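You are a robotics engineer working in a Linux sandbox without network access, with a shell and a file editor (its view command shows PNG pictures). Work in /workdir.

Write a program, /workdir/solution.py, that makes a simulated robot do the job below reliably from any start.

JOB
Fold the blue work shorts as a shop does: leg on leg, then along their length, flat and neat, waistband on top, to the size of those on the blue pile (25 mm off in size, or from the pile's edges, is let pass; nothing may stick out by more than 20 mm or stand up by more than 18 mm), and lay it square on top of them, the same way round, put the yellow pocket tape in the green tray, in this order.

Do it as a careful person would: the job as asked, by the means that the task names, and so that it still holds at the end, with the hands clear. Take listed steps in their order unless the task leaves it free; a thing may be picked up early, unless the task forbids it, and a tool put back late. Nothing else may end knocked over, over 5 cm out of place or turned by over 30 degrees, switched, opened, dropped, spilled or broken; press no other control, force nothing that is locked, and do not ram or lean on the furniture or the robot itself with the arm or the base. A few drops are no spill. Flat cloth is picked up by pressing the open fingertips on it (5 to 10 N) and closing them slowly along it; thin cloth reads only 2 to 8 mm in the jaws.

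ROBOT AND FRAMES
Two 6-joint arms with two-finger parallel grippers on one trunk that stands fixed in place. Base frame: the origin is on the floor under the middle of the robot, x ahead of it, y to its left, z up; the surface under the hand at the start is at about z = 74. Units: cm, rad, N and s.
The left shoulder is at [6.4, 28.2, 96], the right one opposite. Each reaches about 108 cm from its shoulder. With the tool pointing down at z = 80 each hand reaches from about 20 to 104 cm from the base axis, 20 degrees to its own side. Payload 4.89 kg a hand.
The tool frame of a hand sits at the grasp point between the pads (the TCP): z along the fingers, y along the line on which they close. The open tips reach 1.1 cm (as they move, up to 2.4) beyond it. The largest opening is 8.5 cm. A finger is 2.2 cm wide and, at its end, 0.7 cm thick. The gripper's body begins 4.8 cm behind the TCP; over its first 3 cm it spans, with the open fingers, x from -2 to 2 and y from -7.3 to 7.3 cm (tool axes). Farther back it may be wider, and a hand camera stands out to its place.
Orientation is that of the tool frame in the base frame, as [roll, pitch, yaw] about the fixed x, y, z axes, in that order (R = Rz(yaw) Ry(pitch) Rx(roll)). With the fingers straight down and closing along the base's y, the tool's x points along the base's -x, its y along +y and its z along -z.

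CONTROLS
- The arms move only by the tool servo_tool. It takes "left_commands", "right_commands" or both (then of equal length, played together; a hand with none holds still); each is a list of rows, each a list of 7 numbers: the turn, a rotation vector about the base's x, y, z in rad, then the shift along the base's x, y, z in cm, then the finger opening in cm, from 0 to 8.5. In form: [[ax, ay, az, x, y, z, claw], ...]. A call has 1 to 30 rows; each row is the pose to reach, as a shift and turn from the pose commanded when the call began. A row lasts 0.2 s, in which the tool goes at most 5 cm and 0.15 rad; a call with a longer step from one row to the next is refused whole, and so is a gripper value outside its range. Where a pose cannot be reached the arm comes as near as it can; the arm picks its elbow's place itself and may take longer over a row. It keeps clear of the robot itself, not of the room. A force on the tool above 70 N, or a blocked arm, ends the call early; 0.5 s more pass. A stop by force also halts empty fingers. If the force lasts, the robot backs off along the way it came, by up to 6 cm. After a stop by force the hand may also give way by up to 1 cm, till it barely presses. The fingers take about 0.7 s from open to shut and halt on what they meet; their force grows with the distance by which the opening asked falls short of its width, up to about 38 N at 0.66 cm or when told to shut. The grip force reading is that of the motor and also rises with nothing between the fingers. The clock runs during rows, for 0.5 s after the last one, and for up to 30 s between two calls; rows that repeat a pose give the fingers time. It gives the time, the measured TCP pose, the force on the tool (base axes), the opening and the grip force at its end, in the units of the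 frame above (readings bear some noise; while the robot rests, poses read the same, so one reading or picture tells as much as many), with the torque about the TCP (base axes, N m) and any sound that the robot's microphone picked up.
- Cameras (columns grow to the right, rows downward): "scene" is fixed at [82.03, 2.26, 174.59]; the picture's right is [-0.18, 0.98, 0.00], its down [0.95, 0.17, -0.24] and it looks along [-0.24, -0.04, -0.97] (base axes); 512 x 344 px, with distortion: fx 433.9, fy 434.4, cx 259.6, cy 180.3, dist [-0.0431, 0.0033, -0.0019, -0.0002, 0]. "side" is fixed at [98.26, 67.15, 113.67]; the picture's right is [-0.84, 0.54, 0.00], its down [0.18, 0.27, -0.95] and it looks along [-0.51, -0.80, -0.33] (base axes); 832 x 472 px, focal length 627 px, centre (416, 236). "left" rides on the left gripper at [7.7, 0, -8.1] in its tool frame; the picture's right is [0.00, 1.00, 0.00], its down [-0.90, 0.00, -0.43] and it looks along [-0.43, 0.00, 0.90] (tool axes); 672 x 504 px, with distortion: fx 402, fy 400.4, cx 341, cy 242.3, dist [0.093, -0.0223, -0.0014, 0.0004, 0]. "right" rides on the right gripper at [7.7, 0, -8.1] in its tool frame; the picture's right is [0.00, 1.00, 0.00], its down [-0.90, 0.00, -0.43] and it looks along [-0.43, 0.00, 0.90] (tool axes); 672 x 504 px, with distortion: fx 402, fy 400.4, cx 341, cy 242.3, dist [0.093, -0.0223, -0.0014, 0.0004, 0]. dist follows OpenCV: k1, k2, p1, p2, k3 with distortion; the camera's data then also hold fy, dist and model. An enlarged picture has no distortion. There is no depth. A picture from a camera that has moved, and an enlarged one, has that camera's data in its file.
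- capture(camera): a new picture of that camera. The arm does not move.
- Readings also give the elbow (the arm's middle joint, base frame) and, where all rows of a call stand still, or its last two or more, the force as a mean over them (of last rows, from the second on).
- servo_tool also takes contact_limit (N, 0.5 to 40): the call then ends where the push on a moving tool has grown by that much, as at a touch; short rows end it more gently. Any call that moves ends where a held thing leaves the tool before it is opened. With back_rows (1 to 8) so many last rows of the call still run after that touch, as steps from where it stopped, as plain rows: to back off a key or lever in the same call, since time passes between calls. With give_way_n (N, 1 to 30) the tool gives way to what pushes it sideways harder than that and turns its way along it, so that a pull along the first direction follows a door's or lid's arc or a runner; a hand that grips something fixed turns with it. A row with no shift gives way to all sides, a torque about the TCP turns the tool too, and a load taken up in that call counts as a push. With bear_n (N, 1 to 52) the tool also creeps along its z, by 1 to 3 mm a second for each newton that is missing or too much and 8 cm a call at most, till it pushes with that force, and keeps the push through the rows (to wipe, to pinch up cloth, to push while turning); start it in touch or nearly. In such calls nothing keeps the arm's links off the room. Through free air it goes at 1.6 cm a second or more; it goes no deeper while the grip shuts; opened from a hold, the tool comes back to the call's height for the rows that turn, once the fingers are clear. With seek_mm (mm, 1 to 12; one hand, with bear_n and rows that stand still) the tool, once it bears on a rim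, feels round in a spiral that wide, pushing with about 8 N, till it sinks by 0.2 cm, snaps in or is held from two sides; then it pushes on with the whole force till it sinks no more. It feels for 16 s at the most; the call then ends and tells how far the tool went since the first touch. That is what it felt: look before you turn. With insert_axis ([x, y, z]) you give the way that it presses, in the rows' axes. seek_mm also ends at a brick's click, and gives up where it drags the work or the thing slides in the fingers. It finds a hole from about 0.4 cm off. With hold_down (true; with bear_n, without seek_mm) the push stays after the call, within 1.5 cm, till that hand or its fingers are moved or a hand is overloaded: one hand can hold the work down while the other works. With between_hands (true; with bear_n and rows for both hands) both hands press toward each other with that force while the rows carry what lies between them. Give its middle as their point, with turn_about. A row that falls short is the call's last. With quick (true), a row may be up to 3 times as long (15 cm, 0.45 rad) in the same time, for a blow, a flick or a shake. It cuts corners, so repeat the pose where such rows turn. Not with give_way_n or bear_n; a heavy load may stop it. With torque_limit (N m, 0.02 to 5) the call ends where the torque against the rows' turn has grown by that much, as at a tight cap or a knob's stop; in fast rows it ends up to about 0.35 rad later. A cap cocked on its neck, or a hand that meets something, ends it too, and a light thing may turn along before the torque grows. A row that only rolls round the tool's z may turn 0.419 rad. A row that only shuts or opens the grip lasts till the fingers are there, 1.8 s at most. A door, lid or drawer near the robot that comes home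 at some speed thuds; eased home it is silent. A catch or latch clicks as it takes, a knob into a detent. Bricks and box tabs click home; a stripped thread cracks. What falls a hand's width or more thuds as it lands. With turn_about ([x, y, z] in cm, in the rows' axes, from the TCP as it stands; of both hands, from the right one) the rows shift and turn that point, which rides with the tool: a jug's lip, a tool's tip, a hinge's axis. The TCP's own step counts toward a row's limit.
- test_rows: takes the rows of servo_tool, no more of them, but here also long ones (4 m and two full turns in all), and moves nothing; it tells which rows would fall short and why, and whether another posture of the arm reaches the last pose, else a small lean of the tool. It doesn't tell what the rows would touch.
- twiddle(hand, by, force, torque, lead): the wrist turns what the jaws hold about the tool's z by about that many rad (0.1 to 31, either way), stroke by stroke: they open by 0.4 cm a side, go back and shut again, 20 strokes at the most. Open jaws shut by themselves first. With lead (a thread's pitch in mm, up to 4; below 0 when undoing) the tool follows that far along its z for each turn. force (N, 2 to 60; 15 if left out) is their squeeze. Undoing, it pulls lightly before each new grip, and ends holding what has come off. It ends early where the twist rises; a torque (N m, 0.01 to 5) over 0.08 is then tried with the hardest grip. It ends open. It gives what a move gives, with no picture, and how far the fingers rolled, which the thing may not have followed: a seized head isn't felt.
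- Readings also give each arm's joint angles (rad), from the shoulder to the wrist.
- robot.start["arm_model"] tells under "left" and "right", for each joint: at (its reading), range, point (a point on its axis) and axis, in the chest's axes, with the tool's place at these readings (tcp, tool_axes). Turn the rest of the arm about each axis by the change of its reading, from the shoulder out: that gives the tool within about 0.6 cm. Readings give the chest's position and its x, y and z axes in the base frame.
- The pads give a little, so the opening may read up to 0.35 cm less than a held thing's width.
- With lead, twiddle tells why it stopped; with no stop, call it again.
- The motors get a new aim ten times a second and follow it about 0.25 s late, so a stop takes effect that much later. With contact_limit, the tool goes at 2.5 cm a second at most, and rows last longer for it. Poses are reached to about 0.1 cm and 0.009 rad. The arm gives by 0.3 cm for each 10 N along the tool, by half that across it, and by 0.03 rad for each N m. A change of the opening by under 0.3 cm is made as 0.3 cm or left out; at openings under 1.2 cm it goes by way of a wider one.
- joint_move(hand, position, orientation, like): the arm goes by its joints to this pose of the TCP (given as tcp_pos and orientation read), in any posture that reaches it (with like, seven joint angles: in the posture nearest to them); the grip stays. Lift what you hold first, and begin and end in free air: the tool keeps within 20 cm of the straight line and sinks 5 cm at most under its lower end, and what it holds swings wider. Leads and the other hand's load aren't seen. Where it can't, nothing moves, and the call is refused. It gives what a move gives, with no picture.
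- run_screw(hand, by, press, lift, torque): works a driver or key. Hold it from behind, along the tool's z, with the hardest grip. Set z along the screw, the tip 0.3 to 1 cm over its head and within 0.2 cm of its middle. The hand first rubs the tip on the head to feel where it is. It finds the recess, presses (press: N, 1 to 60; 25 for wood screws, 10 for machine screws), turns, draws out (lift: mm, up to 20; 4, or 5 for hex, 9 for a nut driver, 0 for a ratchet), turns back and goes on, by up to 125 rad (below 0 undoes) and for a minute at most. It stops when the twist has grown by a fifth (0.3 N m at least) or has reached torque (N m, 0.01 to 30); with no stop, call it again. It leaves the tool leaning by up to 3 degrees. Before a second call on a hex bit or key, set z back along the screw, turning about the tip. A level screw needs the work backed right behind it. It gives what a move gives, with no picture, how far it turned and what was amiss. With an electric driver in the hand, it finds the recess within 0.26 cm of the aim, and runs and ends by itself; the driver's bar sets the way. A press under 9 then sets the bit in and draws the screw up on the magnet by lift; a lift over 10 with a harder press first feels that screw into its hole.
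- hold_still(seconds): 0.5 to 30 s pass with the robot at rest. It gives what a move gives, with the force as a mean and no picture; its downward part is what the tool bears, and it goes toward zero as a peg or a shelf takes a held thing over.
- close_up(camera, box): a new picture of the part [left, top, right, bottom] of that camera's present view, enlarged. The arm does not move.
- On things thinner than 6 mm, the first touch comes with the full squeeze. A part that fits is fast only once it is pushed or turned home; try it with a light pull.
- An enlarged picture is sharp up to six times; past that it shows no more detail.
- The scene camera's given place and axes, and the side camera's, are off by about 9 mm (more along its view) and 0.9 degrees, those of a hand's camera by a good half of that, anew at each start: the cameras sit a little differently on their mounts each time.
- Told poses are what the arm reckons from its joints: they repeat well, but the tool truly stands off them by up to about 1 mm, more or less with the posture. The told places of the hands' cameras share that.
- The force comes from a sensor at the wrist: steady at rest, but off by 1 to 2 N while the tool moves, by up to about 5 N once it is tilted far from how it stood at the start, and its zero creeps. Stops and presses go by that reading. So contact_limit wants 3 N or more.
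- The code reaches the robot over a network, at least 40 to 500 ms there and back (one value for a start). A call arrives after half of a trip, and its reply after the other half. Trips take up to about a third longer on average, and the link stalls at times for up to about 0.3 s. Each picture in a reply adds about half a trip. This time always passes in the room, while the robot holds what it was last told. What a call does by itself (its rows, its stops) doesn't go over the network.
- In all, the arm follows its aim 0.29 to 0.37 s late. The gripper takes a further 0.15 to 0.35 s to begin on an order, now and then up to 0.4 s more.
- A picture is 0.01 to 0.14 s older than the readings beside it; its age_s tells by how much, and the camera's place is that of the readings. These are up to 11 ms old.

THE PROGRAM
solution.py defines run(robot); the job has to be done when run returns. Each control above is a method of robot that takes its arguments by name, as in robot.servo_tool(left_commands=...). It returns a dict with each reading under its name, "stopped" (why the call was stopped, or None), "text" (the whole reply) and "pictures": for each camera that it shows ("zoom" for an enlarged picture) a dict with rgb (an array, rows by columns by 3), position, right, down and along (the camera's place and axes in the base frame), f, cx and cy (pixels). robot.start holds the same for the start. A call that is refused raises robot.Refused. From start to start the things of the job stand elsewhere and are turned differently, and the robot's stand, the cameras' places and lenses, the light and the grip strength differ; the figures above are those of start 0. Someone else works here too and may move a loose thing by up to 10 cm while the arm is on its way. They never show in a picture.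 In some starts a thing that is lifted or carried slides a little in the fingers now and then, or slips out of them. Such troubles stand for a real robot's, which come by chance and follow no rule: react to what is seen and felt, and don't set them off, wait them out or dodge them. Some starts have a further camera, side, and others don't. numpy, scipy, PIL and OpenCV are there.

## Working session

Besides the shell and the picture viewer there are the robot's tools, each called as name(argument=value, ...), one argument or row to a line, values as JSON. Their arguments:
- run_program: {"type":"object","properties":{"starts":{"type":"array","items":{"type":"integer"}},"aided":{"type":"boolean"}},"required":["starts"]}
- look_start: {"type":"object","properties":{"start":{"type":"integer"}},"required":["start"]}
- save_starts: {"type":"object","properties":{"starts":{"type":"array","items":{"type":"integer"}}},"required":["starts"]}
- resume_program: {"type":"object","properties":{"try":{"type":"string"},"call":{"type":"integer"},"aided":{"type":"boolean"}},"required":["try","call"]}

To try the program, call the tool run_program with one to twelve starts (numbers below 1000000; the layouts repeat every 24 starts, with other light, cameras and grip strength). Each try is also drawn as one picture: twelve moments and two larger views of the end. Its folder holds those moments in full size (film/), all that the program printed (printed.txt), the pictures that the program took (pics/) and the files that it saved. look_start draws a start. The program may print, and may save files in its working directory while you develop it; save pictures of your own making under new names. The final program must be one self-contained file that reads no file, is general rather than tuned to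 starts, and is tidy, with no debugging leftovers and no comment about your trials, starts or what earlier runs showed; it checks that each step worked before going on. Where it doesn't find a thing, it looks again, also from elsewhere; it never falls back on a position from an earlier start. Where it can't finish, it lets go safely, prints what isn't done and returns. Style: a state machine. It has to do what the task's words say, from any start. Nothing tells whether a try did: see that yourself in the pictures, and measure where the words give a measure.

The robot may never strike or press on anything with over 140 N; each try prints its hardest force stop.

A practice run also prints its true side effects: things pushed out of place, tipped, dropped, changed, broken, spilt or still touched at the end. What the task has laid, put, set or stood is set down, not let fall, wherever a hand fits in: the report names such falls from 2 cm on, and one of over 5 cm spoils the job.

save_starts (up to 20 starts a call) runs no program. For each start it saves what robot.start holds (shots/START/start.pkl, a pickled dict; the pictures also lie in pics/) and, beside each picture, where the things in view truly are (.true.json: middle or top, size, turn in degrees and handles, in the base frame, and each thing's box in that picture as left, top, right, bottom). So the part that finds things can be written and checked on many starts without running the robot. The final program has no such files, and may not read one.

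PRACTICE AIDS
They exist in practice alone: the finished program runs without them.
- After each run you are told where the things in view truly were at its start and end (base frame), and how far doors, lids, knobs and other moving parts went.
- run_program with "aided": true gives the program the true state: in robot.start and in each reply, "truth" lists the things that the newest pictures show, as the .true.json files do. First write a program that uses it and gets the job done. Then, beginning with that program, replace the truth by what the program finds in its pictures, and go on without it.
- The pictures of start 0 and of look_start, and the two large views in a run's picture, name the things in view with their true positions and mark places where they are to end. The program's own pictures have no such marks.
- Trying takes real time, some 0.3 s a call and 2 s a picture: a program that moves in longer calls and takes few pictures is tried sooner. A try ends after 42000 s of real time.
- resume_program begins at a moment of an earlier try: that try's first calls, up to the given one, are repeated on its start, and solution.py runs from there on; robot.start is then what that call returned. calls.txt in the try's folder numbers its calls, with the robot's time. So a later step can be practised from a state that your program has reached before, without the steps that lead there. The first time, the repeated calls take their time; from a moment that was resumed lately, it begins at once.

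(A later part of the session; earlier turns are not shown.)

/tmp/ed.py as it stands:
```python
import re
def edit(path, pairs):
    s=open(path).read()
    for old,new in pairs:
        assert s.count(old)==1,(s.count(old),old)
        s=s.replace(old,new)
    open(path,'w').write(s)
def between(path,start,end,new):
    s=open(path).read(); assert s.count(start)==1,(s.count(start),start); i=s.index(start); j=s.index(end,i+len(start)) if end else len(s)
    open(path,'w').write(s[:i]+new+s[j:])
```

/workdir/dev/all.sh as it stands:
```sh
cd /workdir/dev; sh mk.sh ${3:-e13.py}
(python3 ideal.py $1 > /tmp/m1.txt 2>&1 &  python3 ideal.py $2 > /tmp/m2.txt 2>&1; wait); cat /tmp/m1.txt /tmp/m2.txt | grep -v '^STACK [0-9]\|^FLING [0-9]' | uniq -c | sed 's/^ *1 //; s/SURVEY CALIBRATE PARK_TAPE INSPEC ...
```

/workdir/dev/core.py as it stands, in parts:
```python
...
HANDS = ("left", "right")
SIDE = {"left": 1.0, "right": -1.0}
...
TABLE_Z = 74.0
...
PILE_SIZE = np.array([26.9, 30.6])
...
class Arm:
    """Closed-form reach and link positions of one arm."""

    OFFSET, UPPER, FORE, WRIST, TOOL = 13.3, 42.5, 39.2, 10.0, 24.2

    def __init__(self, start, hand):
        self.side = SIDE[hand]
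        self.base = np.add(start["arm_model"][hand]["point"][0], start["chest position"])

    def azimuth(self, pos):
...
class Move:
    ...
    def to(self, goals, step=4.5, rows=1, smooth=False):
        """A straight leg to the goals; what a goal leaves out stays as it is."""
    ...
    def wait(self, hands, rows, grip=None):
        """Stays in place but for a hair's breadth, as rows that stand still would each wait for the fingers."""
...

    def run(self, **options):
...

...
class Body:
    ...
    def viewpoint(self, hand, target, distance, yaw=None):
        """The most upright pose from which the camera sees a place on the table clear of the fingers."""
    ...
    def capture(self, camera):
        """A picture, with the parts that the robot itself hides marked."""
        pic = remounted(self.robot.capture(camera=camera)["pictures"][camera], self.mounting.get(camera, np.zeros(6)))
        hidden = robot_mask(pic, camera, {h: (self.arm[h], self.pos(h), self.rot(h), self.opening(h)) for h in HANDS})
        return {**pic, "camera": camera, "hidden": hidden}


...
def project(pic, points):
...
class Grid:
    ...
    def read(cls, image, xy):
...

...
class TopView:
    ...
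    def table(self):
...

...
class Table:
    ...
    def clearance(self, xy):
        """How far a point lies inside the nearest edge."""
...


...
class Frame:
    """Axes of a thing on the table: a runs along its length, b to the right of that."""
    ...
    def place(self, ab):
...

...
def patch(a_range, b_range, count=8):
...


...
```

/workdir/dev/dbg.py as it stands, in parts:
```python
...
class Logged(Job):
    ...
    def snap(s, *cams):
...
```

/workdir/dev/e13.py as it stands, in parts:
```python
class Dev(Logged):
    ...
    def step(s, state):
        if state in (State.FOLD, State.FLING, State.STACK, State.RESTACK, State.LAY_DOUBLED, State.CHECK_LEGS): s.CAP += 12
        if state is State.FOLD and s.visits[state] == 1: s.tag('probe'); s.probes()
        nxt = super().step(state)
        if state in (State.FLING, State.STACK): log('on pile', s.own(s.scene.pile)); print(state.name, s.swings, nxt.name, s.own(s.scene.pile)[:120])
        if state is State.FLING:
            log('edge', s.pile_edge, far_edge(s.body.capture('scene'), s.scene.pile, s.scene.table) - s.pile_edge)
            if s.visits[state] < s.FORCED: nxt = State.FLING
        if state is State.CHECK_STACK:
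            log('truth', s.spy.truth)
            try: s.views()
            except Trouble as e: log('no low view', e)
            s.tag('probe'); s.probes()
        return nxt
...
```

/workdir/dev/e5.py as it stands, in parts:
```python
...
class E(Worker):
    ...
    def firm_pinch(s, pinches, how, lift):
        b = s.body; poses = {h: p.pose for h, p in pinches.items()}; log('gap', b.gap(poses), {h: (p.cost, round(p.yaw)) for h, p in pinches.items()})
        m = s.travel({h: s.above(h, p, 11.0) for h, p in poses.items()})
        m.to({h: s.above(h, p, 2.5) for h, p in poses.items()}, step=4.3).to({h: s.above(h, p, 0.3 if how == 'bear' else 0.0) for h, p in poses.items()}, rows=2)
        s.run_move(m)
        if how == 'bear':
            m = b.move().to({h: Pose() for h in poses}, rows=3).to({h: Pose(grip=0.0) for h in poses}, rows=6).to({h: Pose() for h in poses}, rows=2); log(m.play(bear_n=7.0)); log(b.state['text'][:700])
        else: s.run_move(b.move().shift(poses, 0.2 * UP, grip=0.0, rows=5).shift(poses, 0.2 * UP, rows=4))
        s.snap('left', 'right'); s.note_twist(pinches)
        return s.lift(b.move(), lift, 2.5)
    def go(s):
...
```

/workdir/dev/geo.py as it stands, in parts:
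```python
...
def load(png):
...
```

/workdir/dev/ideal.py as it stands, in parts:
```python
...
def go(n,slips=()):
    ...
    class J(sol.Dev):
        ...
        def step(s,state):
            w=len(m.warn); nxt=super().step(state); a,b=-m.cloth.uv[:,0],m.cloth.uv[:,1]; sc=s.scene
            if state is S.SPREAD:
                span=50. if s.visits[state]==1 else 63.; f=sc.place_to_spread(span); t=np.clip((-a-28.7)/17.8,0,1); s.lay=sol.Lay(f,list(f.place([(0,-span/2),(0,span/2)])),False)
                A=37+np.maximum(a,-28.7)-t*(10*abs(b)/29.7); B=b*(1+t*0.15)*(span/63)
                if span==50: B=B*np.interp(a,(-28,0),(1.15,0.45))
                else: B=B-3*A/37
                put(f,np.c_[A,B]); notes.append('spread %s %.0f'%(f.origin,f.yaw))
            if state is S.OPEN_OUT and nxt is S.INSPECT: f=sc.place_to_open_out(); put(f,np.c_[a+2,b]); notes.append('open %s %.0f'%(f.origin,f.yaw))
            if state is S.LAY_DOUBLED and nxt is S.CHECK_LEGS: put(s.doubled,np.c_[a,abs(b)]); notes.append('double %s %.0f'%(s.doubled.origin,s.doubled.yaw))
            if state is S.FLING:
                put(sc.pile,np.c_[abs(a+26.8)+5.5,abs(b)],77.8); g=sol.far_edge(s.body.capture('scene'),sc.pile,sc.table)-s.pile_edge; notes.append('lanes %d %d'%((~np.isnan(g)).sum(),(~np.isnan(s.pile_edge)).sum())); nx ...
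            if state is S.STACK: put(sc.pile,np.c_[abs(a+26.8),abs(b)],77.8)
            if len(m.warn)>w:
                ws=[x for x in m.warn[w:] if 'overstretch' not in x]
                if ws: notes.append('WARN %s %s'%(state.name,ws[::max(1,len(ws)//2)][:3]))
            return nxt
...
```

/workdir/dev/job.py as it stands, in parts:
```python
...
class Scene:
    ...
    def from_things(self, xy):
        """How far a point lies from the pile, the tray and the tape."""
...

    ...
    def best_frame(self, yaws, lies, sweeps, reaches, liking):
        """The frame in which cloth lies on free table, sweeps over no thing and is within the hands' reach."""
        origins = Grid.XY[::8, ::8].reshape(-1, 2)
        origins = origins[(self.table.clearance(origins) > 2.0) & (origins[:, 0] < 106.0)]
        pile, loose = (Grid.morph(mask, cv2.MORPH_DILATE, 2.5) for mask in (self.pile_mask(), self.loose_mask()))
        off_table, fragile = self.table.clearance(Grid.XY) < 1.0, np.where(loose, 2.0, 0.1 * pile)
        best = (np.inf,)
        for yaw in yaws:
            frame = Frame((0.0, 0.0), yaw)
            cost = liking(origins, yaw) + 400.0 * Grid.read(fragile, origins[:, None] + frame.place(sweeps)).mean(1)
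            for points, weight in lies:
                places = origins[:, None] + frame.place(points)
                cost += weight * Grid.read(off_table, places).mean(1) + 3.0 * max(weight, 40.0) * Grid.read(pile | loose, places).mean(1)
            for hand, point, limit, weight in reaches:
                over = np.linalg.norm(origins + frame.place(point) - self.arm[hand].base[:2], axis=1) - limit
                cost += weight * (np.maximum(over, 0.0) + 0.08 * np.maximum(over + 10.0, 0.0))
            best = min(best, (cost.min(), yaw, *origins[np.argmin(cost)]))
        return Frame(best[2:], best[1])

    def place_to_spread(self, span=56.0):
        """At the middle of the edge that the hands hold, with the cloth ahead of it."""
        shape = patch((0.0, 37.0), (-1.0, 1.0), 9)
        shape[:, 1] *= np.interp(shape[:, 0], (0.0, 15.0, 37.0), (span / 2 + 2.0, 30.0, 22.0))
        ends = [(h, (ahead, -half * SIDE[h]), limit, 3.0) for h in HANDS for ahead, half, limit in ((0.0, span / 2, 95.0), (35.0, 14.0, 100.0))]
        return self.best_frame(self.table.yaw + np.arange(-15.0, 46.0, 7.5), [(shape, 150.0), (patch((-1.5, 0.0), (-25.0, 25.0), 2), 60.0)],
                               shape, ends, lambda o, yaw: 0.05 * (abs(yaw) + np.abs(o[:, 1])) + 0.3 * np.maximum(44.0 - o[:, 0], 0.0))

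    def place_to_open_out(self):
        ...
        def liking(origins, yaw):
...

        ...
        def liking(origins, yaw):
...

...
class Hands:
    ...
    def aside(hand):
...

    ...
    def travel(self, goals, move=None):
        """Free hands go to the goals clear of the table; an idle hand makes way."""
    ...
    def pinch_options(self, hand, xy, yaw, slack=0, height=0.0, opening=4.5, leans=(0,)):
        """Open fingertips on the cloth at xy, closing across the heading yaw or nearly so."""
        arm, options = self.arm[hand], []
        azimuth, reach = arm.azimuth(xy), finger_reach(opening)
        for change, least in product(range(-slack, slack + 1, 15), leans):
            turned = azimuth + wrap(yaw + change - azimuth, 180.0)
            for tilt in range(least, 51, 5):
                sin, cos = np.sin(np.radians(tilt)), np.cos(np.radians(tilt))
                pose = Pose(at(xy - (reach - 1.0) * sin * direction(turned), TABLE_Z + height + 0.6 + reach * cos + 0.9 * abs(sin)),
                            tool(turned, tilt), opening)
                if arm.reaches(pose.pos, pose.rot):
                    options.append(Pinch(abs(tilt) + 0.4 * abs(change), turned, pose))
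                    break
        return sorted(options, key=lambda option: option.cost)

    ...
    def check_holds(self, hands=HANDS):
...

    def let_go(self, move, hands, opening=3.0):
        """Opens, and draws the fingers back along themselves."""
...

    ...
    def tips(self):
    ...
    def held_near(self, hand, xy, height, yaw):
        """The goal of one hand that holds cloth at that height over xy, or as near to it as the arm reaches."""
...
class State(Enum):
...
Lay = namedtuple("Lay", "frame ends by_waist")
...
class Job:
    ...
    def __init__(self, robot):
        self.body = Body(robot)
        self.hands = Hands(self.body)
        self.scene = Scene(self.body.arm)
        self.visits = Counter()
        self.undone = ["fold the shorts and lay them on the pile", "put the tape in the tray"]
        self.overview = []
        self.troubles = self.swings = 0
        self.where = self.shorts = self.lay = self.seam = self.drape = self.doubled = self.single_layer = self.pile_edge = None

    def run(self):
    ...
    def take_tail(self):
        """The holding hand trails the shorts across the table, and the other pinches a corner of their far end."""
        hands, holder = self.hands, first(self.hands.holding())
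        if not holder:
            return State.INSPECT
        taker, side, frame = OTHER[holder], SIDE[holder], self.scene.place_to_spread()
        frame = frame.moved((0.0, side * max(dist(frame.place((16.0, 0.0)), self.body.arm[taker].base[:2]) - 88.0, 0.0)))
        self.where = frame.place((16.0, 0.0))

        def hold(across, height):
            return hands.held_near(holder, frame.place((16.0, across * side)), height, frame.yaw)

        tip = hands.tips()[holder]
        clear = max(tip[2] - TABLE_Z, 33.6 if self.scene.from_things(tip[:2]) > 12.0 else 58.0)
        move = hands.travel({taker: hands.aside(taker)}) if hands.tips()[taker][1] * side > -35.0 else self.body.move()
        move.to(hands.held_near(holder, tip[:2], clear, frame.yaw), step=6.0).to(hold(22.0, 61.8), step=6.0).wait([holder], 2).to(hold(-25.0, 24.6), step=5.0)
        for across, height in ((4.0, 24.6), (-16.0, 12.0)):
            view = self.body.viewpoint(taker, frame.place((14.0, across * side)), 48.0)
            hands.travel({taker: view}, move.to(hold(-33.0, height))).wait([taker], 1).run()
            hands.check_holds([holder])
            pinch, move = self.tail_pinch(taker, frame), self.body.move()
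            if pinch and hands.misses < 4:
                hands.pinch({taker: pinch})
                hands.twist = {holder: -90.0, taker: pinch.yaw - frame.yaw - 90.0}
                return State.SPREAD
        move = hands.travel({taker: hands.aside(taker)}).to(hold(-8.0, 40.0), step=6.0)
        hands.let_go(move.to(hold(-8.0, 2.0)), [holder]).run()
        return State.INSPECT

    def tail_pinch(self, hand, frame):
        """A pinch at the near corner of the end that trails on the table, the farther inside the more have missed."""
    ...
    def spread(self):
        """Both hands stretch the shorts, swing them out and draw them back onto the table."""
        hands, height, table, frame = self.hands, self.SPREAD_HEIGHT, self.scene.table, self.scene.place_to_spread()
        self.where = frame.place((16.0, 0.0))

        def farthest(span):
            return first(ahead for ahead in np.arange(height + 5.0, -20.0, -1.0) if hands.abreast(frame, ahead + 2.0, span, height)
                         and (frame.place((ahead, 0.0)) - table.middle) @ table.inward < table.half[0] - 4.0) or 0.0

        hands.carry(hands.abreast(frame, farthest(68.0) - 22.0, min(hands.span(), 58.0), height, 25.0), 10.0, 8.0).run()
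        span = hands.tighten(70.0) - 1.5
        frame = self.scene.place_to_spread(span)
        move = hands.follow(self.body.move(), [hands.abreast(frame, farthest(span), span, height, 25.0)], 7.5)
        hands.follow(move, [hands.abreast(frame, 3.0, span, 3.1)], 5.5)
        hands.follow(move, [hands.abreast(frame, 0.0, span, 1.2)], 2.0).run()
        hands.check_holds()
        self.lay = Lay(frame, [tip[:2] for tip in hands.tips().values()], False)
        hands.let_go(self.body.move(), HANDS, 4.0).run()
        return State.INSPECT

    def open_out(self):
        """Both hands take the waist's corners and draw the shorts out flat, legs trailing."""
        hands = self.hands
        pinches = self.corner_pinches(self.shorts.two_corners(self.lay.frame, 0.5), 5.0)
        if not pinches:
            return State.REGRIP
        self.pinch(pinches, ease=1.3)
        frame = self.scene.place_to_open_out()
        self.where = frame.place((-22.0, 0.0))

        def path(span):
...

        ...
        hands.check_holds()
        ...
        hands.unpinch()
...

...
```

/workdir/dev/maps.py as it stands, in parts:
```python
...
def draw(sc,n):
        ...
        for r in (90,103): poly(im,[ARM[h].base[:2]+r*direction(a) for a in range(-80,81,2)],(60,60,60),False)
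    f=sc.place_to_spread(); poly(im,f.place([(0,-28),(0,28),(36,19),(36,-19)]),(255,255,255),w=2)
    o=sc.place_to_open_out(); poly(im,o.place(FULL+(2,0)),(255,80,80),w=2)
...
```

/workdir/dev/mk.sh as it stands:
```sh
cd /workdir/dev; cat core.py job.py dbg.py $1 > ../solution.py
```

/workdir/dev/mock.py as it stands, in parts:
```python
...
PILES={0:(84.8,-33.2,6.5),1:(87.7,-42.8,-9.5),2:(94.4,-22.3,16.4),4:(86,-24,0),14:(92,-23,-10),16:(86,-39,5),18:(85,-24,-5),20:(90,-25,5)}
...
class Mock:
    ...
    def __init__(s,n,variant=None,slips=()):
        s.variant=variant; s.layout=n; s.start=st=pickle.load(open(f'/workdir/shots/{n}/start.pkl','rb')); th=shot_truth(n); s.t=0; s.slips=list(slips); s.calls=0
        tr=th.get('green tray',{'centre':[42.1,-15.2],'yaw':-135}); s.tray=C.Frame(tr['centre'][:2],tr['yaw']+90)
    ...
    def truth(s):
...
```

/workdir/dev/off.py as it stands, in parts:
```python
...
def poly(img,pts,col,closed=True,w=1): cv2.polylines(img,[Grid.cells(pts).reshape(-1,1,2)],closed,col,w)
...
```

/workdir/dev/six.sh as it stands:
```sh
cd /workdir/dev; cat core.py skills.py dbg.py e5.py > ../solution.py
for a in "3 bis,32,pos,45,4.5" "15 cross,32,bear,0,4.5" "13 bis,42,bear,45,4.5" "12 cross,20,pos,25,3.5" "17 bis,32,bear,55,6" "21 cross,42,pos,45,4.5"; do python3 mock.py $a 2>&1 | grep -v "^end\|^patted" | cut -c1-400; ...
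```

```bash
cd /workdir/dev; cat s4.py | head -20; cat s7.py; ls ../shots; python3 - <<'E'
import pickle,numpy as np,glob,os
from core import *
from t2 import truth
from mock import PILES
for n in sorted(int(os.path.basename(d)) for d in glob.glob('/workdir/shots/*')):
    st=pickle.load(open(f'/workdir/shots/{n}/start.pkl','rb')); th=truth(n); p=th.get('pile')
    if not p and n%24 not in PILES: continue
    c=(*p['centre'][:2],p['yaw']+90) if p else PILES[n%24]; P=Frame(Frame(c[:2],c[2]).place(-PILE_SIZE/2),c[2])
    out=''
    for cam in ('scene','side'):
        if cam not in st['pictures']: continue
        pic=st['pictures'][cam]; H,W=pic['rgb'].shape[:2]
        lim=[]
        for b in (4,14):
            a=np.arange(0,60.); px,d=project(pic,np.c_[P.place(np.c_[a,a*0+b]),a*0+77.2]); ok=(px[:,0]>0)&(px[:,0]<W)&(px[:,1]>0)&(px[:,1]<H)
            lim.append((a[ok].min(),a[ok].max()) if ok.any() else None)
        out+=' %s %s %s'%(cam,np.round(pic['position']),lim)
    print(n,np.round(P.origin),round(P.yaw),out.replace('np.float64',''))
E
```

```text
from maps import *
for n in range(24):
    sc=mscene(n); P=sc.pile
    f=lambda h,b,lim: max([a for a in np.arange(-10,45,0.5) if dist(ARM[h].base[:2],P.place((a,b)))<=lim],default=-99)
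    print(n,P.origin,'%.0f'%P.yaw,'left max a',f('left',2.9,109),'| b-5',f('left',-2,109),' right',f('right',25,109),' right@b3',f('right',3,109),'near edge %.0f'%((sc.table.middle-sc.table.half[0]*sc.table.inward)@sc.table.inward),'left end %.0f'%((sc.table.middle+sc.table.half[1]*sc.table.across)@sc.table.across), 'tray',sc.tray.origin)
from r12 import *
exec(open('dbg.py').read().split('R36 = ')[1].split('\n')[0].join(['R36=','']))
sc=Scene(ARM); sc.pile=Frame(*R36[1]); t=sc.table=Table.__new__(Table); t.middle,t.yaw,t.half=np.array(R36[4][0]),R36[4][1],np.array(R36[4][2]); t.inward=direction(t.yaw); t.across=left_of(t.inward); t.mask=t.clearance(Grid.XY)>0
def far_edge(pic,pile,table):
    view=TopView(pic,PILE_TOP,table.mask); ahead=np.arange(18.0,46.0,0.25)
    lanes=pile.place(np.dstack(np.meshgrid(ahead,np.arange(4.0,14.1,1.0))))
    cloth=Grid.read(view.cloth(),lanes)
    return np.array([ahead[best_span(l-0.5)[1]-1] for l in cloth]),Grid.read(view.seen,lanes).mean()
ims=[]
for f in caps('012_start36'):
    p=cap(f)
    if p['camera']!='scene': continue
    tr=[t for t in p['truth'] if 'own_corners' in t][0]
    print(f[-7:-4],*far_edge(p,sc.pile,sc.table),'C',sc.pile.local(tr['neck'][:2]))
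    ims.append(zoom(p,sc.pile.place((20,13)),(24,24),77.2,9,2.5))
cv2.imwrite('/tmp/a.png',mont(ims,4,432))
0
1
10
11
12
13
14
15
16
17
18
19
2
20
21
22
23
24
25
26
27
28
29
3
30
31
32
33
34
35
36
37
38
39
4
5
6
7
8
9
0 [ 70. -20.] 6  scene [ 82.   2. 175.] [((0.0), (28.0)), ((0.0), (28.0))] side [ 98.  67. 114.] [((0.0), (34.0)), ((0.0), (32.0))]
1 [ 77. -25.] -10  scene [ 64. -19. 180.] [((0.0), (59.0)), ((0.0), (59.0))] side [115. -70. 117.] [((0.0), (16.0)), ((0.0), (9.0))]
2 [ 77. -11.] 16  scene [105.   4. 178.] [((0.0), (22.0)), ((0.0), (16.0))] side [ 96. -75. 113.] [((0.0), (38.0)), ((0.0), (33.0))]
3 [ 72. -19.] 0  scene [ 36.  -2. 179.] [((0.0), (38.0)), ((0.0), (39.0))] side [127. -50. 106.] [((0.0), (15.0)), ((0.0), (9.0))]
4 [73. -9.] 0  scene [ 77.  11. 181.] [((0.0), (24.0)), ((0.0), (24.0))] side [ 36.  95. 109.] [((0.0), (59.0)), ((0.0), (59.0))]
5 [ 76. -18.] 6  scene [ 44. -14. 177.] [((0.0), (59.0)), ((0.0), (59.0))] side [114.  57. 125.] [((0.0), (27.0)), ((0.0), (23.0))]
6 [ 42. -22.] 12  scene [ 23.  -7. 179.] [((0.0), (59.0)), ((0.0), (59.0))] side [ 19.  81. 118.] [((0.0), (59.0)), ((0.0), (59.0))]
7 [ 57. -12.] -34  scene [ 31.   0. 179.] [((0.0), (59.0)), ((0.0), (59.0))] side [ 22. -81. 121.] [((0.0), (41.0)), ((0.0), (38.0))]
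8 [ 59. -14.] -37  scene [ 89.  19. 181.] [((0.0), (59.0)), ((0.0), (59.0))] side [130.  65. 110.] [((0.0), (57.0)), ((0.0), (59.0))]
9 [ 72. -18.] 11  scene [ 42. -13. 179.] [((0.0), (59.0)), ((0.0), (59.0))] side [ 34. -84. 113.] [((0.0), (59.0)), ((0.0), (56.0))]
10 [ 73. -22.] -8  scene [ 33.  -5. 174.] [((0.0), (36.0)), ((0.0), (32.0))] side [115.  45. 113.] [((0.0), (22.0)), ((0.0), (20.0))]
11 [ 51. -29.] 5  scene [ 25. -10. 177.] [((0.0), (57.0)), ((0.0), (59.0))] side [ 89.  52. 119.] [((0.0), (29.0)), ((0.0), (25.0))]
12 [ 74. -18.] -18  scene [ 40.   4. 181.] [((0.0), (21.0)), ((0.0), (19.0))] side [ 21. -82. 113.] [((0.0), (39.0)), ((0.0), (31.0))]
13 [ 74. -18.] -8  scene [ 31. -21. 172.] [((0.0), (59.0)), ((0.0), (59.0))] side [ 10.  61. 106.] [((0.0), (59.0)), ((0.0), (59.0))]
14 [81. -6.] -10  scene [ 68. -12. 179.] [((0.0), (59.0)), ((0.0), (59.0))] side [128. -51. 112.] [((0.0), (17.0)), ((0.0), (12.0))]
15 [ 68. -16.] 1  scene [ 66.  11. 211.] [((0.0), (59.0)), ((0.0), (59.0))] side [119.  46. 120.] [((0.0), (30.0)), ((0.0), (25.0))]
16 [ 71. -25.] 5  scene [ 85.   4. 181.] [((0.0), (33.0)), ((0.0), (34.0))] side [138. -94. 131.] [((0.0), (50.0)), ((0.0), (38.0))]
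17 [ 61. -14.] 11  scene [ 76.  15. 173.] [((0.0), (35.0)), ((0.0), (39.0))] side [ 27. -79. 114.] [((0.0), (59.0)), ((0.0), (59.0))]
18 [73. -8.] -5  scene [ 86.  17. 176.] [((0.0), (33.0)), ((0.0), (37.0))] side [130. -90. 121.] [((0.0), (53.0)), ((0.0), (43.0))]
19 [ 76. -18.] -16  scene [ 44.  -4. 181.] [((0.0), (34.0)), ((0.0), (38.0))] side [ 86.  73. 123.] [((0.0), (44.0)), ((0.0), (48.0))]
20 [ 75. -11.] 5  scene [ 86. -11. 173.] [((0.0), (14.0)), ((0.0), (7.0))] side [130.  43. 126.] [((0.0), (34.0)), ((0.0), (27.0))]
21 [ 56. -20.] 1  scene [ 18.  -1. 177.] [((0.0), (36.0)), ((0.0), (34.0))] side [ 108. -101.  136.] [((0.0), (51.0)), ((0.0), (39.0))]
22 [ 70. -11.] 6  scene [ 82.   4. 174.] [((0.0), (22.0)), ((0.0), (21.0))] side [ 89. -73. 127.] [((0.0), (41.0)), ((0.0), (39.0))]
23 [ 72. -32.] 24  scene [ 63.   6. 177.] [((0.0), (59.0)), ((0.0), (59.0))] side [106. -83. 111.] [((0.0), (40.0)), ((0.0), (36.0))]
24 [ 70. -19.] 5  scene [ 60. -14. 176.] [((0.0), (28.0)), ((0.0), (10.0))] side [132. -47. 112.] [((0.0), (21.0)), ((0.0), (14.0))]
25 [ 77. -24.] -11  scene [ 70. -15. 180.] [((0.0), (31.0)), ((0.0), (18.0))] side [110. -76. 113.] [((0.0), (20.0)), ((0.0), (12.0))]
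26 [ 77. -11.] 16  scene [ 89.  -1. 183.] [((0.0), (29.0)), ((0.0), (18.0))] side [ 93. -75. 116.] [((0.0), (40.0)), ((0.0), (34.0))]
28 [73. -9.] 0  scene [ 77.  -0. 180.] [((0.0), (16.0)), ((0.0), (9.0))] side [172.  34. 137.] [((0.0), (42.0)), ((0.0), (44.0))]
30 [ 42. -22.] 12  scene [ 19.  -1. 178.] [((0.0), (52.0)), ((0.0), (50.0))] side [ 33.  80. 121.] [((0.0), (59.0)), ((0.0), (59.0))]
31 [ 57. -12.] -34  scene [ 82.   8. 178.] [((0.0), (59.0)), ((0.0), (59.0))] side [144.   1. 115.] [((0.0), (41.0)), ((0.0), (36.0))]
32 [ 59. -14.] -37  scene [ 52.  -4. 185.] [((0.0), (59.0)), ((0.0), (59.0))] side [106. -70. 129.] [((0.0), (21.0)), ((0.0), (18.0))]
33 [ 72. -18.] 11  scene [ 81. -16. 178.] [((0.0), (23.0)), ((0.0), (16.0))] side [129.  49. 114.] [((0.0), (32.0)), ((0.0), (24.0))]
35 [ 51. -29.] 5  scene [ 19.  16. 172.] [((0.0), (59.0)), ((0.0), (59.0))] side [100.  44. 113.] [((0.0), (27.0)), ((0.0), (22.0))]
36 [ 74. -18.] -18  scene [ 44.   7. 181.] [((0.0), (59.0)), ((0.0), (59.0))] side [  0. -63. 127.] [((0.0), (59.0)), ((0.0), (45.0))]
37 [ 74. -18.] -8  scene [ 64.  16. 170.] [((0.0), (43.0)), ((0.0), (40.0))] side [104. -71. 122.] [((0.0), (19.0)), ((0.0), (10.0))]
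38 [81. -6.] -10  scene [ 63.  -3. 181.] [((0.0), (59.0)), ((0.0), (42.0))] side [114. -60. 121.] [((0.0), (21.0)), ((0.0), (14.0))]
39 [ 68. -16.] 1  scene [ 54.   3. 177.] [((0.0), (59.0)), ((0.0), (59.0))] side [130. -39. 122.] [((0.0), (17.0)), ((0.0), (13.0))]
```

```bash
cd /workdir/dev; cp core.py core_e13a.py; cp job.py job_e13a.py; python3 - <<'E'
exec(open('/tmp/ed.py').read())
edit('job.py',[
("origins = origins[(self.table.clearance(origins) > 2.0) & (origins[:, 0] < 106.0)]","origins = origins[(self.table.clearance(origins) > -6.0) & (origins[:, 0] < 106.0)]"),
("            cost = liking(origins, yaw) + 400.0 *","            cost = liking(origins, yaw) + 1.5 * np.maximum(2.0 - self.table.clearance(origins), 0.0)\n            cost += 400.0 *"),
("""    def place_to_spread(self, span=56.0):
        \"\"\"At the middle of the edge that the hands hold, with the cloth ahead of it.\"\"\"
        shape = patch((0.0, 37.0), (-1.0, 1.0), 9)
        shape[:, 1] *= np.interp(shape[:, 0], (0.0, 15.0, 37.0), (span / 2 + 2.0, 30.0, 22.0))
        ends = [(h, (ahead, -half * SIDE[h]), limit, 3.0) for h in HANDS for ahead, half, limit in ((0.0, span / 2, 95.0), (35.0, 14.0, 100.0))]
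        return self.best_frame(self.table.yaw + np.arange(-15.0, 46.0, 7.5), [(shape, 150.0), (patch((-1.5, 0.0), (-25.0, 25.0), 2), 60.0)],
                               shape, ends, lambda o, yaw: 0.05 * (abs(yaw) + np.abs(o[:, 1])) + 0.3 * np.maximum(44.0 - o[:, 0], 0.0))
""","""    def place_to_spread(self, span=56.0, depth=35.0):
        \"\"\"At the middle of the edge that the hands hold, with the cloth ahead of it and that deep.\"\"\"
        shape = patch((0.0, 37.0), (-1.0, 1.0), 9)
        shape[:, 1] *= np.interp(shape[:, 0], (0.0, 15.0, 37.0), (span / 2 + 2.0, 30.0, 22.0))
        held = shape[:, 0] < 5.0
        ends = [(h, (ahead, -half * SIDE[h]), limit, 3.0) for h in HANDS for ahead, half, limit in ((0.0, span / 2, 95.0), (depth, 14.0, 102.0))]
        return self.best_frame(self.table.yaw + np.arange(-15.0, 46.0, 7.5), [(shape[~held], 120.0), (shape[held], 12.0)],
                               shape, ends, lambda o, yaw: 0.05 * (abs(yaw) + np.abs(o[:, 1])) + 0.3 * np.maximum(44.0 - o[:, 0], 0.0))
"""),
("""        move = hands.travel({taker: hands.aside(taker)}) if hands.tips()[taker][1] * side > -35.0 else self.body.move()
        move.to(hands.held_near(holder, tip[:2], clear, frame.yaw), step=6.0).to(hold(22.0, 61.8), step=6.0).wait([holder], 2).to(hold(-25.0, 24.6), step=5.0)
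        for across, height in ((4.0, 24.6), (-16.0, 12.0)):
            view = self.body.viewpoint(taker, frame.place((14.0, across * side)), 48.0)
            hands.travel({taker: view}, move.to(hold(-33.0, height))).wait([taker], 1).run()
            hands.check_holds([holder])
            pinch, move = self.tail_pinch(taker, frame), self.body.move()
            if pinch and hands.misses < 4:
                hands.pinch({taker: pinch})
                hands.twist = {holder: -90.0, taker: pinch.yaw - frame.yaw - 90.0}
                return State.SPREAD
""","""        for across, height in ((-33.0, 24.6), (-22.0, 13.0)):
            tip = hands.tips()[holder]
            clear = max(tip[2] - TABLE_Z, 33.6 if self.scene.from_things(tip[:2]) > 12.0 else 58.0)
            move = hands.travel({taker: hands.aside(taker)}) if hands.tips()[taker][1] * side > -35.0 else self.body.move()
            move.to(hands.held_near(holder, tip[:2], clear, frame.yaw), step=6.0).to(hold(22.0, 61.8), step=6.0).wait([holder], 2)
            move.to(hold(across + 8.0, height), step=5.0).to(hold(across, height))
            hands.travel({taker: self.body.viewpoint(taker, frame.place((14.0, 4.0 * side)), 48.0)}, move).wait([taker], 1).run()
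            hands.check_holds([holder])
            pinch = self.tail_pinch(taker, frame)
            if pinch and hands.misses < 4:
                hands.pinch({taker: pinch})
                hands.twist = {holder: -90.0, taker: pinch.yaw - frame.yaw - 90.0}
                return State.SPREAD
"""),
("""        tip = hands.tips()[holder]
        clear = max(tip[2] - TABLE_Z, 33.6 if self.scene.from_things(tip[:2]) > 12.0 else 58.0)
        for across""","        for across"),
("        frame = self.scene.place_to_spread(span)\n","        frame = self.scene.place_to_spread(span, self.spread_depth)\n"),
("""        if not pinches:
            return State.REGRIP
        self.pinch(pinches, ease=1.3)""","""        if not pinches:
            self.spread_depth += 3.0
            return State.REGRIP
        self.pinch(pinches, ease=1.3)"""),
("        self.troubles = self.swings = 0\n","        self.troubles = self.swings = 0\n        self.spread_depth = 35.0\n"),
("""        self.lay = Lay(frame, [tip[:2] for tip in hands.tips().values()], False)
        hands.let_go(""","""        overhang = max(1.0 - table.clearance(frame.origin), 0.0)
        self.lay = Lay(frame, [tip[:2] + overhang * frame.a for tip in hands.tips().values()], False)
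        hands.let_go("""),
])
edit('e13.py',[("            if s.visits[state] < s.FORCED","            s.snap('left', 'right')\n            if s.visits[state] < s.FORCED")])
edit('ideal.py',[("f=sc.place_to_spread(span);","f=sc.place_to_spread(span,s.spread_depth);"),("list(f.place([(0,-span/2),(0,span/2)]))","list(f.place([(0,-span/2),(0,span/2)])+max(1-sc.table.clearance(f.origin),0)*f.a)")])
E
time sh all.sh 0,1,2,3,4,5,6,7,8,9,10,11 12,13,14,15,16,17,18,19,20,21,22,23
```

```text
.. REGRIP SPREAD INSPECT OK t 237
## layout 0 reach 20.0 | spread [55. 14.] -0 | spread [59. 18.] -8 | waist tilt [0, 20] yaw [46, -23] | run55 | run55 | open [93. 10.] -5 | run50 | double [95. 32.] 5 | lanes 0 11
.. REGRIP SPREAD INSPECT OK t 240
## layout 1 reach 12.0 | spread [55.  8.] 0 | spread [59.  6.] 8 | waist tilt [0, 20] yaw [43, -25] | run58 | run58 | open [95. 12.] 5 | run50 | double [99. 28.] 5 | lanes 11 11
.. REGRIP SPREAD INSPECT OK t 242
## layout 2 reach 20.0 | spread [65. 28.] -15 | spread [65. 28.] -15 | waist tilt [20, 35] yaw [47, 8] | run61 | run61 | open [97. 22.] 0 | run50 | double [97. 36.] 0 | WARN LAY_DOUBLED ['call 67 row 6 gap -5.1'] | WARN CHECK_LEGS ['call 68 row 0 gap -3.8'] | lanes 0 0
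.. REGRIP SPREAD INSPECT OPEN_OUT INSPECT REGRIP SPREAD INSPECT OK t 290
## layout 3 reach 17.0 | spread [51. 12.] 0 | spread [59. 14.] 0 | waist tilt [0, 25] yaw [42, -19] | run55 | run55 | open [93. 10.] -5 | spread [59. 14.] 0 | waist tilt [0, 25] yaw [45, -19] | run55 | run55 | open [93. 10.] -5 | run50 | double [95. 34.] 5 | lanes 11 11
.. REGRIP SPREAD INSPECT OK t 243
## layout 4 reach 20.0 | spread [55. 24.] -0 | spread [61. 28.] -15 | waist tilt [10, 25] yaw [45, -7] | run55 | run55 | open [93. 20.] -5 | run47 | double [87. 40.] 5 | lanes 0 0
.. REGRIP SPREAD INSPECT OK t 236
## layout 5 reach 20.0 | spread [59. 16.] 0 | spread [63. 18.] -8 | waist tilt [10, 30] yaw [45, -10] | run55 | run55 | open [93. 10.] -5 | run50 | double [97. 32.] 5 | lanes 11 11
.. REGRIP SPREAD INSPECT OPEN_OUT INSPECT REGRIP SPREAD INSPECT OK t 296
## layout 6 reach 20.0 | spread [45. 16.] 0 | spread [45. 16.] 0 | waist tilt [0, 0] yaw [39, -35] | run43 | run43 | open [79. 24.] 5 | spread [45. 16.] 0 | waist tilt [0, 0] yaw [39, -35] | run43 | run43 | open [79. 24.] 5 | run50 | double [75. 42.] 20 | WARN LAY_DOUBLED ['call 90 row 6 gap -3.7'] | lanes 7 7
.. REGRIP SPREAD INSPECT OK t 256
## layout 7 reach 20.0 | WARN CALIBRATE ['call 10 row 2 left unreachable [ 85.  21. 106.]', 'call 10 row 3 left unreachable [ 86.  22. 103.]'] | spread [67. 20.] -30 | spread [69. 22.] -45 | waist tilt [50, 0] yaw [42, 139] | run61 | run58 | open [93. -4.] -35 | WARN OPEN_OUT ['call 53 row 9 left body low 74.2', 'call 54 row 6 left body low 74.2'] | run47 | double [101. -10.] -55 | lanes 0 0
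.. REGRIP SPREAD INSPECT OPEN_OUT INSPECT REGRIP SPREAD INSPECT OK t 291
## layout 8 reach 20.0 | WARN CALIBRATE ['call 10 row 2 left unreachable [ 87.  33. 106.]', 'call 10 row 3 left unreachable [ 88.  34. 103.]'] | spread [67. 16.] -22 | spread [67. 20.] -30 | waist tilt [40, 0] yaw [39, -35] | run61 | run61 | open [89. -6.] -45 | spread [67. 20.] -30 | waist tilt [40, 0] yaw [42, -35] | run61 | run61 | open [89. -6.] -45 | run47 | double [101. -10.] -55 | lanes 11 11
.. REGRIP SPREAD INSPECT OK t 239
## layout 9 reach 20.0 | spread [69. 18.] -8 | spread [69. 18.] -8 | waist tilt [30, 45] yaw [29, 6] | run61 | run61 | open [97. 18.] 5 | run50 | double [93. 42.] 15 | lanes 11 11
.. REGRIP SPREAD INSPECT OK t 241
## layout 10 reach 18.0 | spread [55. 10.] 0 | spread [57. 14.] -8 | waist tilt [0, 5] yaw [46, -38] | run58 | run58 | open [95. 12.] 5 | run50 | double [99. 28.] 5 | lanes 8 11
.. REGRIP SPREAD INSPECT OK t 240
## layout 11 reach 20.0 | spread [45.  6.] 0 | spread [45.  8.] 0 | waist tilt [0, 0] yaw [44, -40] | run43 | run43 | open [81. 12.] 5 | run50 | double [89. 30.] 5 | lanes 11 11 | WARN STACK ['call 91 row 6 gap -4.4']
.. REGRIP SPREAD INSPECT OK t 239
## layout 12 reach 17.0 | spread [51. 12.] 0 | spread [57. 18.] -15 | waist tilt [0, 0] yaw [45, -38] | run55 | run55 | open [93. 10.] -5 | run50 | double [95. 34.] 5 | lanes 0 0
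.. REGRIP SPREAD INSPECT OK t 237
## layout 13 reach 16.0 | spread [51. 12.] 0 | spread [57. 18.] -15 | waist tilt [0, 0] yaw [46, -38] | run55 | run55 | open [93. 10.] -5 | run50 | double [95. 34.] 5 | lanes 11 11
.. REGRIP SPREAD INSPECT OK t 239
## layout 14 reach 18.0 | spread [61. 28.] -8 | spread [61. 28.] -8 | waist tilt [5, 35] yaw [45, 6] | run58 | run58 | open [95. 20.] -5 | run50 | double [91. 40.] 5 | lanes 11 11
.. REGRIP SPREAD INSPECT OK t 237
## layout 15 reach 20.0 | spread [55. 18.] -0 | spread [59. 20.] -15 | waist tilt [5, 5] yaw [46, -38] | run55 | run55 | open [93. 10.] -5 | run50 | double [95. 32.] 5 | lanes 11 11
.. REGRIP SPREAD INSPECT OK t 240
## layout 16 reach 20.0 | spread [55.  8.] 0 | spread [59.  8.] 8 | waist tilt [0, 25] yaw [43, -27] | run58 | run58 | open [95. 12.] 5 | run50 | double [99. 28.] 5 | lanes 11 11
.. REGRIP SPREAD INSPECT OK t 237
## layout 17 reach 20.0 | spread [49. 20.] 0 | spread [49. 22.] 0 | waist tilt [0, 10] yaw [44, -39] | run58 | run58 | open [93. 18.] 0 | run50 | double [89. 38.] 5 | lanes 11 11
.. REGRIP SPREAD INSPECT OK t 241
## layout 18 reach 20.0 | spread [55. 24.] -0 | spread [61. 28.] -15 | waist tilt [10, 25] yaw [45, -7] | run55 | run55 | open [93. 20.] -5 | run47 | double [87. 40.] 5 | lanes 11 11
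.. REGRIP SPREAD INSPECT OK t 239
## layout 19 reach 16.0 | spread [51. 12.] 0 | spread [59. 14.] 0 | waist tilt [0, 25] yaw [44, -24] | run55 | run55 | open [93. 10.] -5 | run50 | double [95. 34.] 5 | lanes 11 11
.. REGRIP SPREAD INSPECT OK t 240
## layout 20 reach 20.0 | spread [61. 24.] -8 | spread [63. 28.] -15 | waist tilt [15, 25] yaw [46, 9] | run58 | run58 | open [95. 20.] -5 | run50 | double [91. 40.] 5 | lanes 0 0
.. REGRIP SPREAD INSPECT OPEN_OUT INSPECT REGRIP SPREAD INSPECT OK t 294
## layout 21 reach 18.0 | spread [45. 14.] 0 | spread [41. 14.] -8 | waist tilt [0, 0] yaw [45, -38] | run43 | run43 | open [81. 14.] 5 | spread [41. 14.] -8 | waist tilt [0, 0] yaw [45, -38] | run43 | run43 | open [81. 14.] 5 | run50 | double [89. 30.] 5 | lanes 4 4
.. REGRIP SPREAD INSPECT OK t 239
## layout 22 reach 20.0 | spread [55. 22.] -0 | spread [53. 22.] -0 | waist tilt [0, 15] yaw [43, -11] | run58 | run58 | open [93. 18.] 0 | run50 | double [89. 36.] 5 | lanes 0 0
FLING: the arms cannot lay the cloth there
.. REGRIP SPREAD INSPECT OPEN_OUT INSPECT LEG_ON_LEG LAY_DOUBLED CHECK_LEGS FOLD FLING FLING STACK CHECK_STACK STOW_TAPE CHECK_TAPE t 247
## layout 23 reach 18.0 | spread [59.  8.] 0 | spread [59. 12.] 0 | waist tilt [0, 20] yaw [44, -18] | run58 | run58 | open [95. 12.] 5 | run50 | double [95. 26.] 5 | lanes 11 11
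real	1m56.230s
user	3m40.952s
sys	0m8.143s
```

```bash
cd /workdir/dev; python3 - <<'E'
exec(open('/tmp/ed.py').read())
edit('job.py',[("(depth, 14.0, 102.0))]","(depth, 15.0, 99.0))]"),("for tilt in range(least, 51, 5):","for tilt in range(least, 46, 5):")])
edit('maps.py',[("f=sc.place_to_spread(); poly(im,f.place([(0,-28),(0,28),(36,19),(36,-19)])","f=sc.place_to_spread(63.); poly(im,f.place([(0,-31.5),(0,31.5),(15,28),(37,19),(37,-19),(15,-28)])")])
E
sh mk.sh e13.py; python3 maps.py 9,7,8,2,14,20,5,3,1
```

```text
9 tape [ 62.  -21.5] spread [63. 18.] -8 open [97. 16.] 5 left [97. 32.] 5 right [101.  -2.] -55
7 tape [ 26.  -26.5] spread [65. 24.] -38 open [93. -4.] -35 left [103.  28.] 15 right [101.  -8.] -55
8 tape [ 26.  -26.5] spread [65. 20.] -22 open [89. -6.] -45 left [103.  28.] 15 right [101.  -8.] -55
2 tape [ 67.  -11.5] spread [63. 28.] -15 open [97. 22.] 0 left [97. 36.] 0 right [105.   6.] -55
14 tape [ 62.  -11.5] spread [59. 28.] -15 open [95. 20.] -5 left [91. 40.] 5 right [103.   8.] -55
20 tape [ 62.  -11.5] spread [63. 28.] -15 open [95. 20.] -5 left [91. 40.] 5 right [103.   4.] -55
5 tape [ 62.  -21.5] spread [63. 18.] -8 open [93. 10.] -5 left [97. 32.] 5 right [103.  -2.] -55
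3 tape [ 52.  -21.5] spread [59. 14.] 0 open [93. 10.] -5 left [95. 34.] 5 right [99. -4.] -55
1 tape [ 57.  -26.5] spread [59.  6.] 8 open [95. 12.] 5 left [99. 28.] 5 right [101. -12.] -55
```

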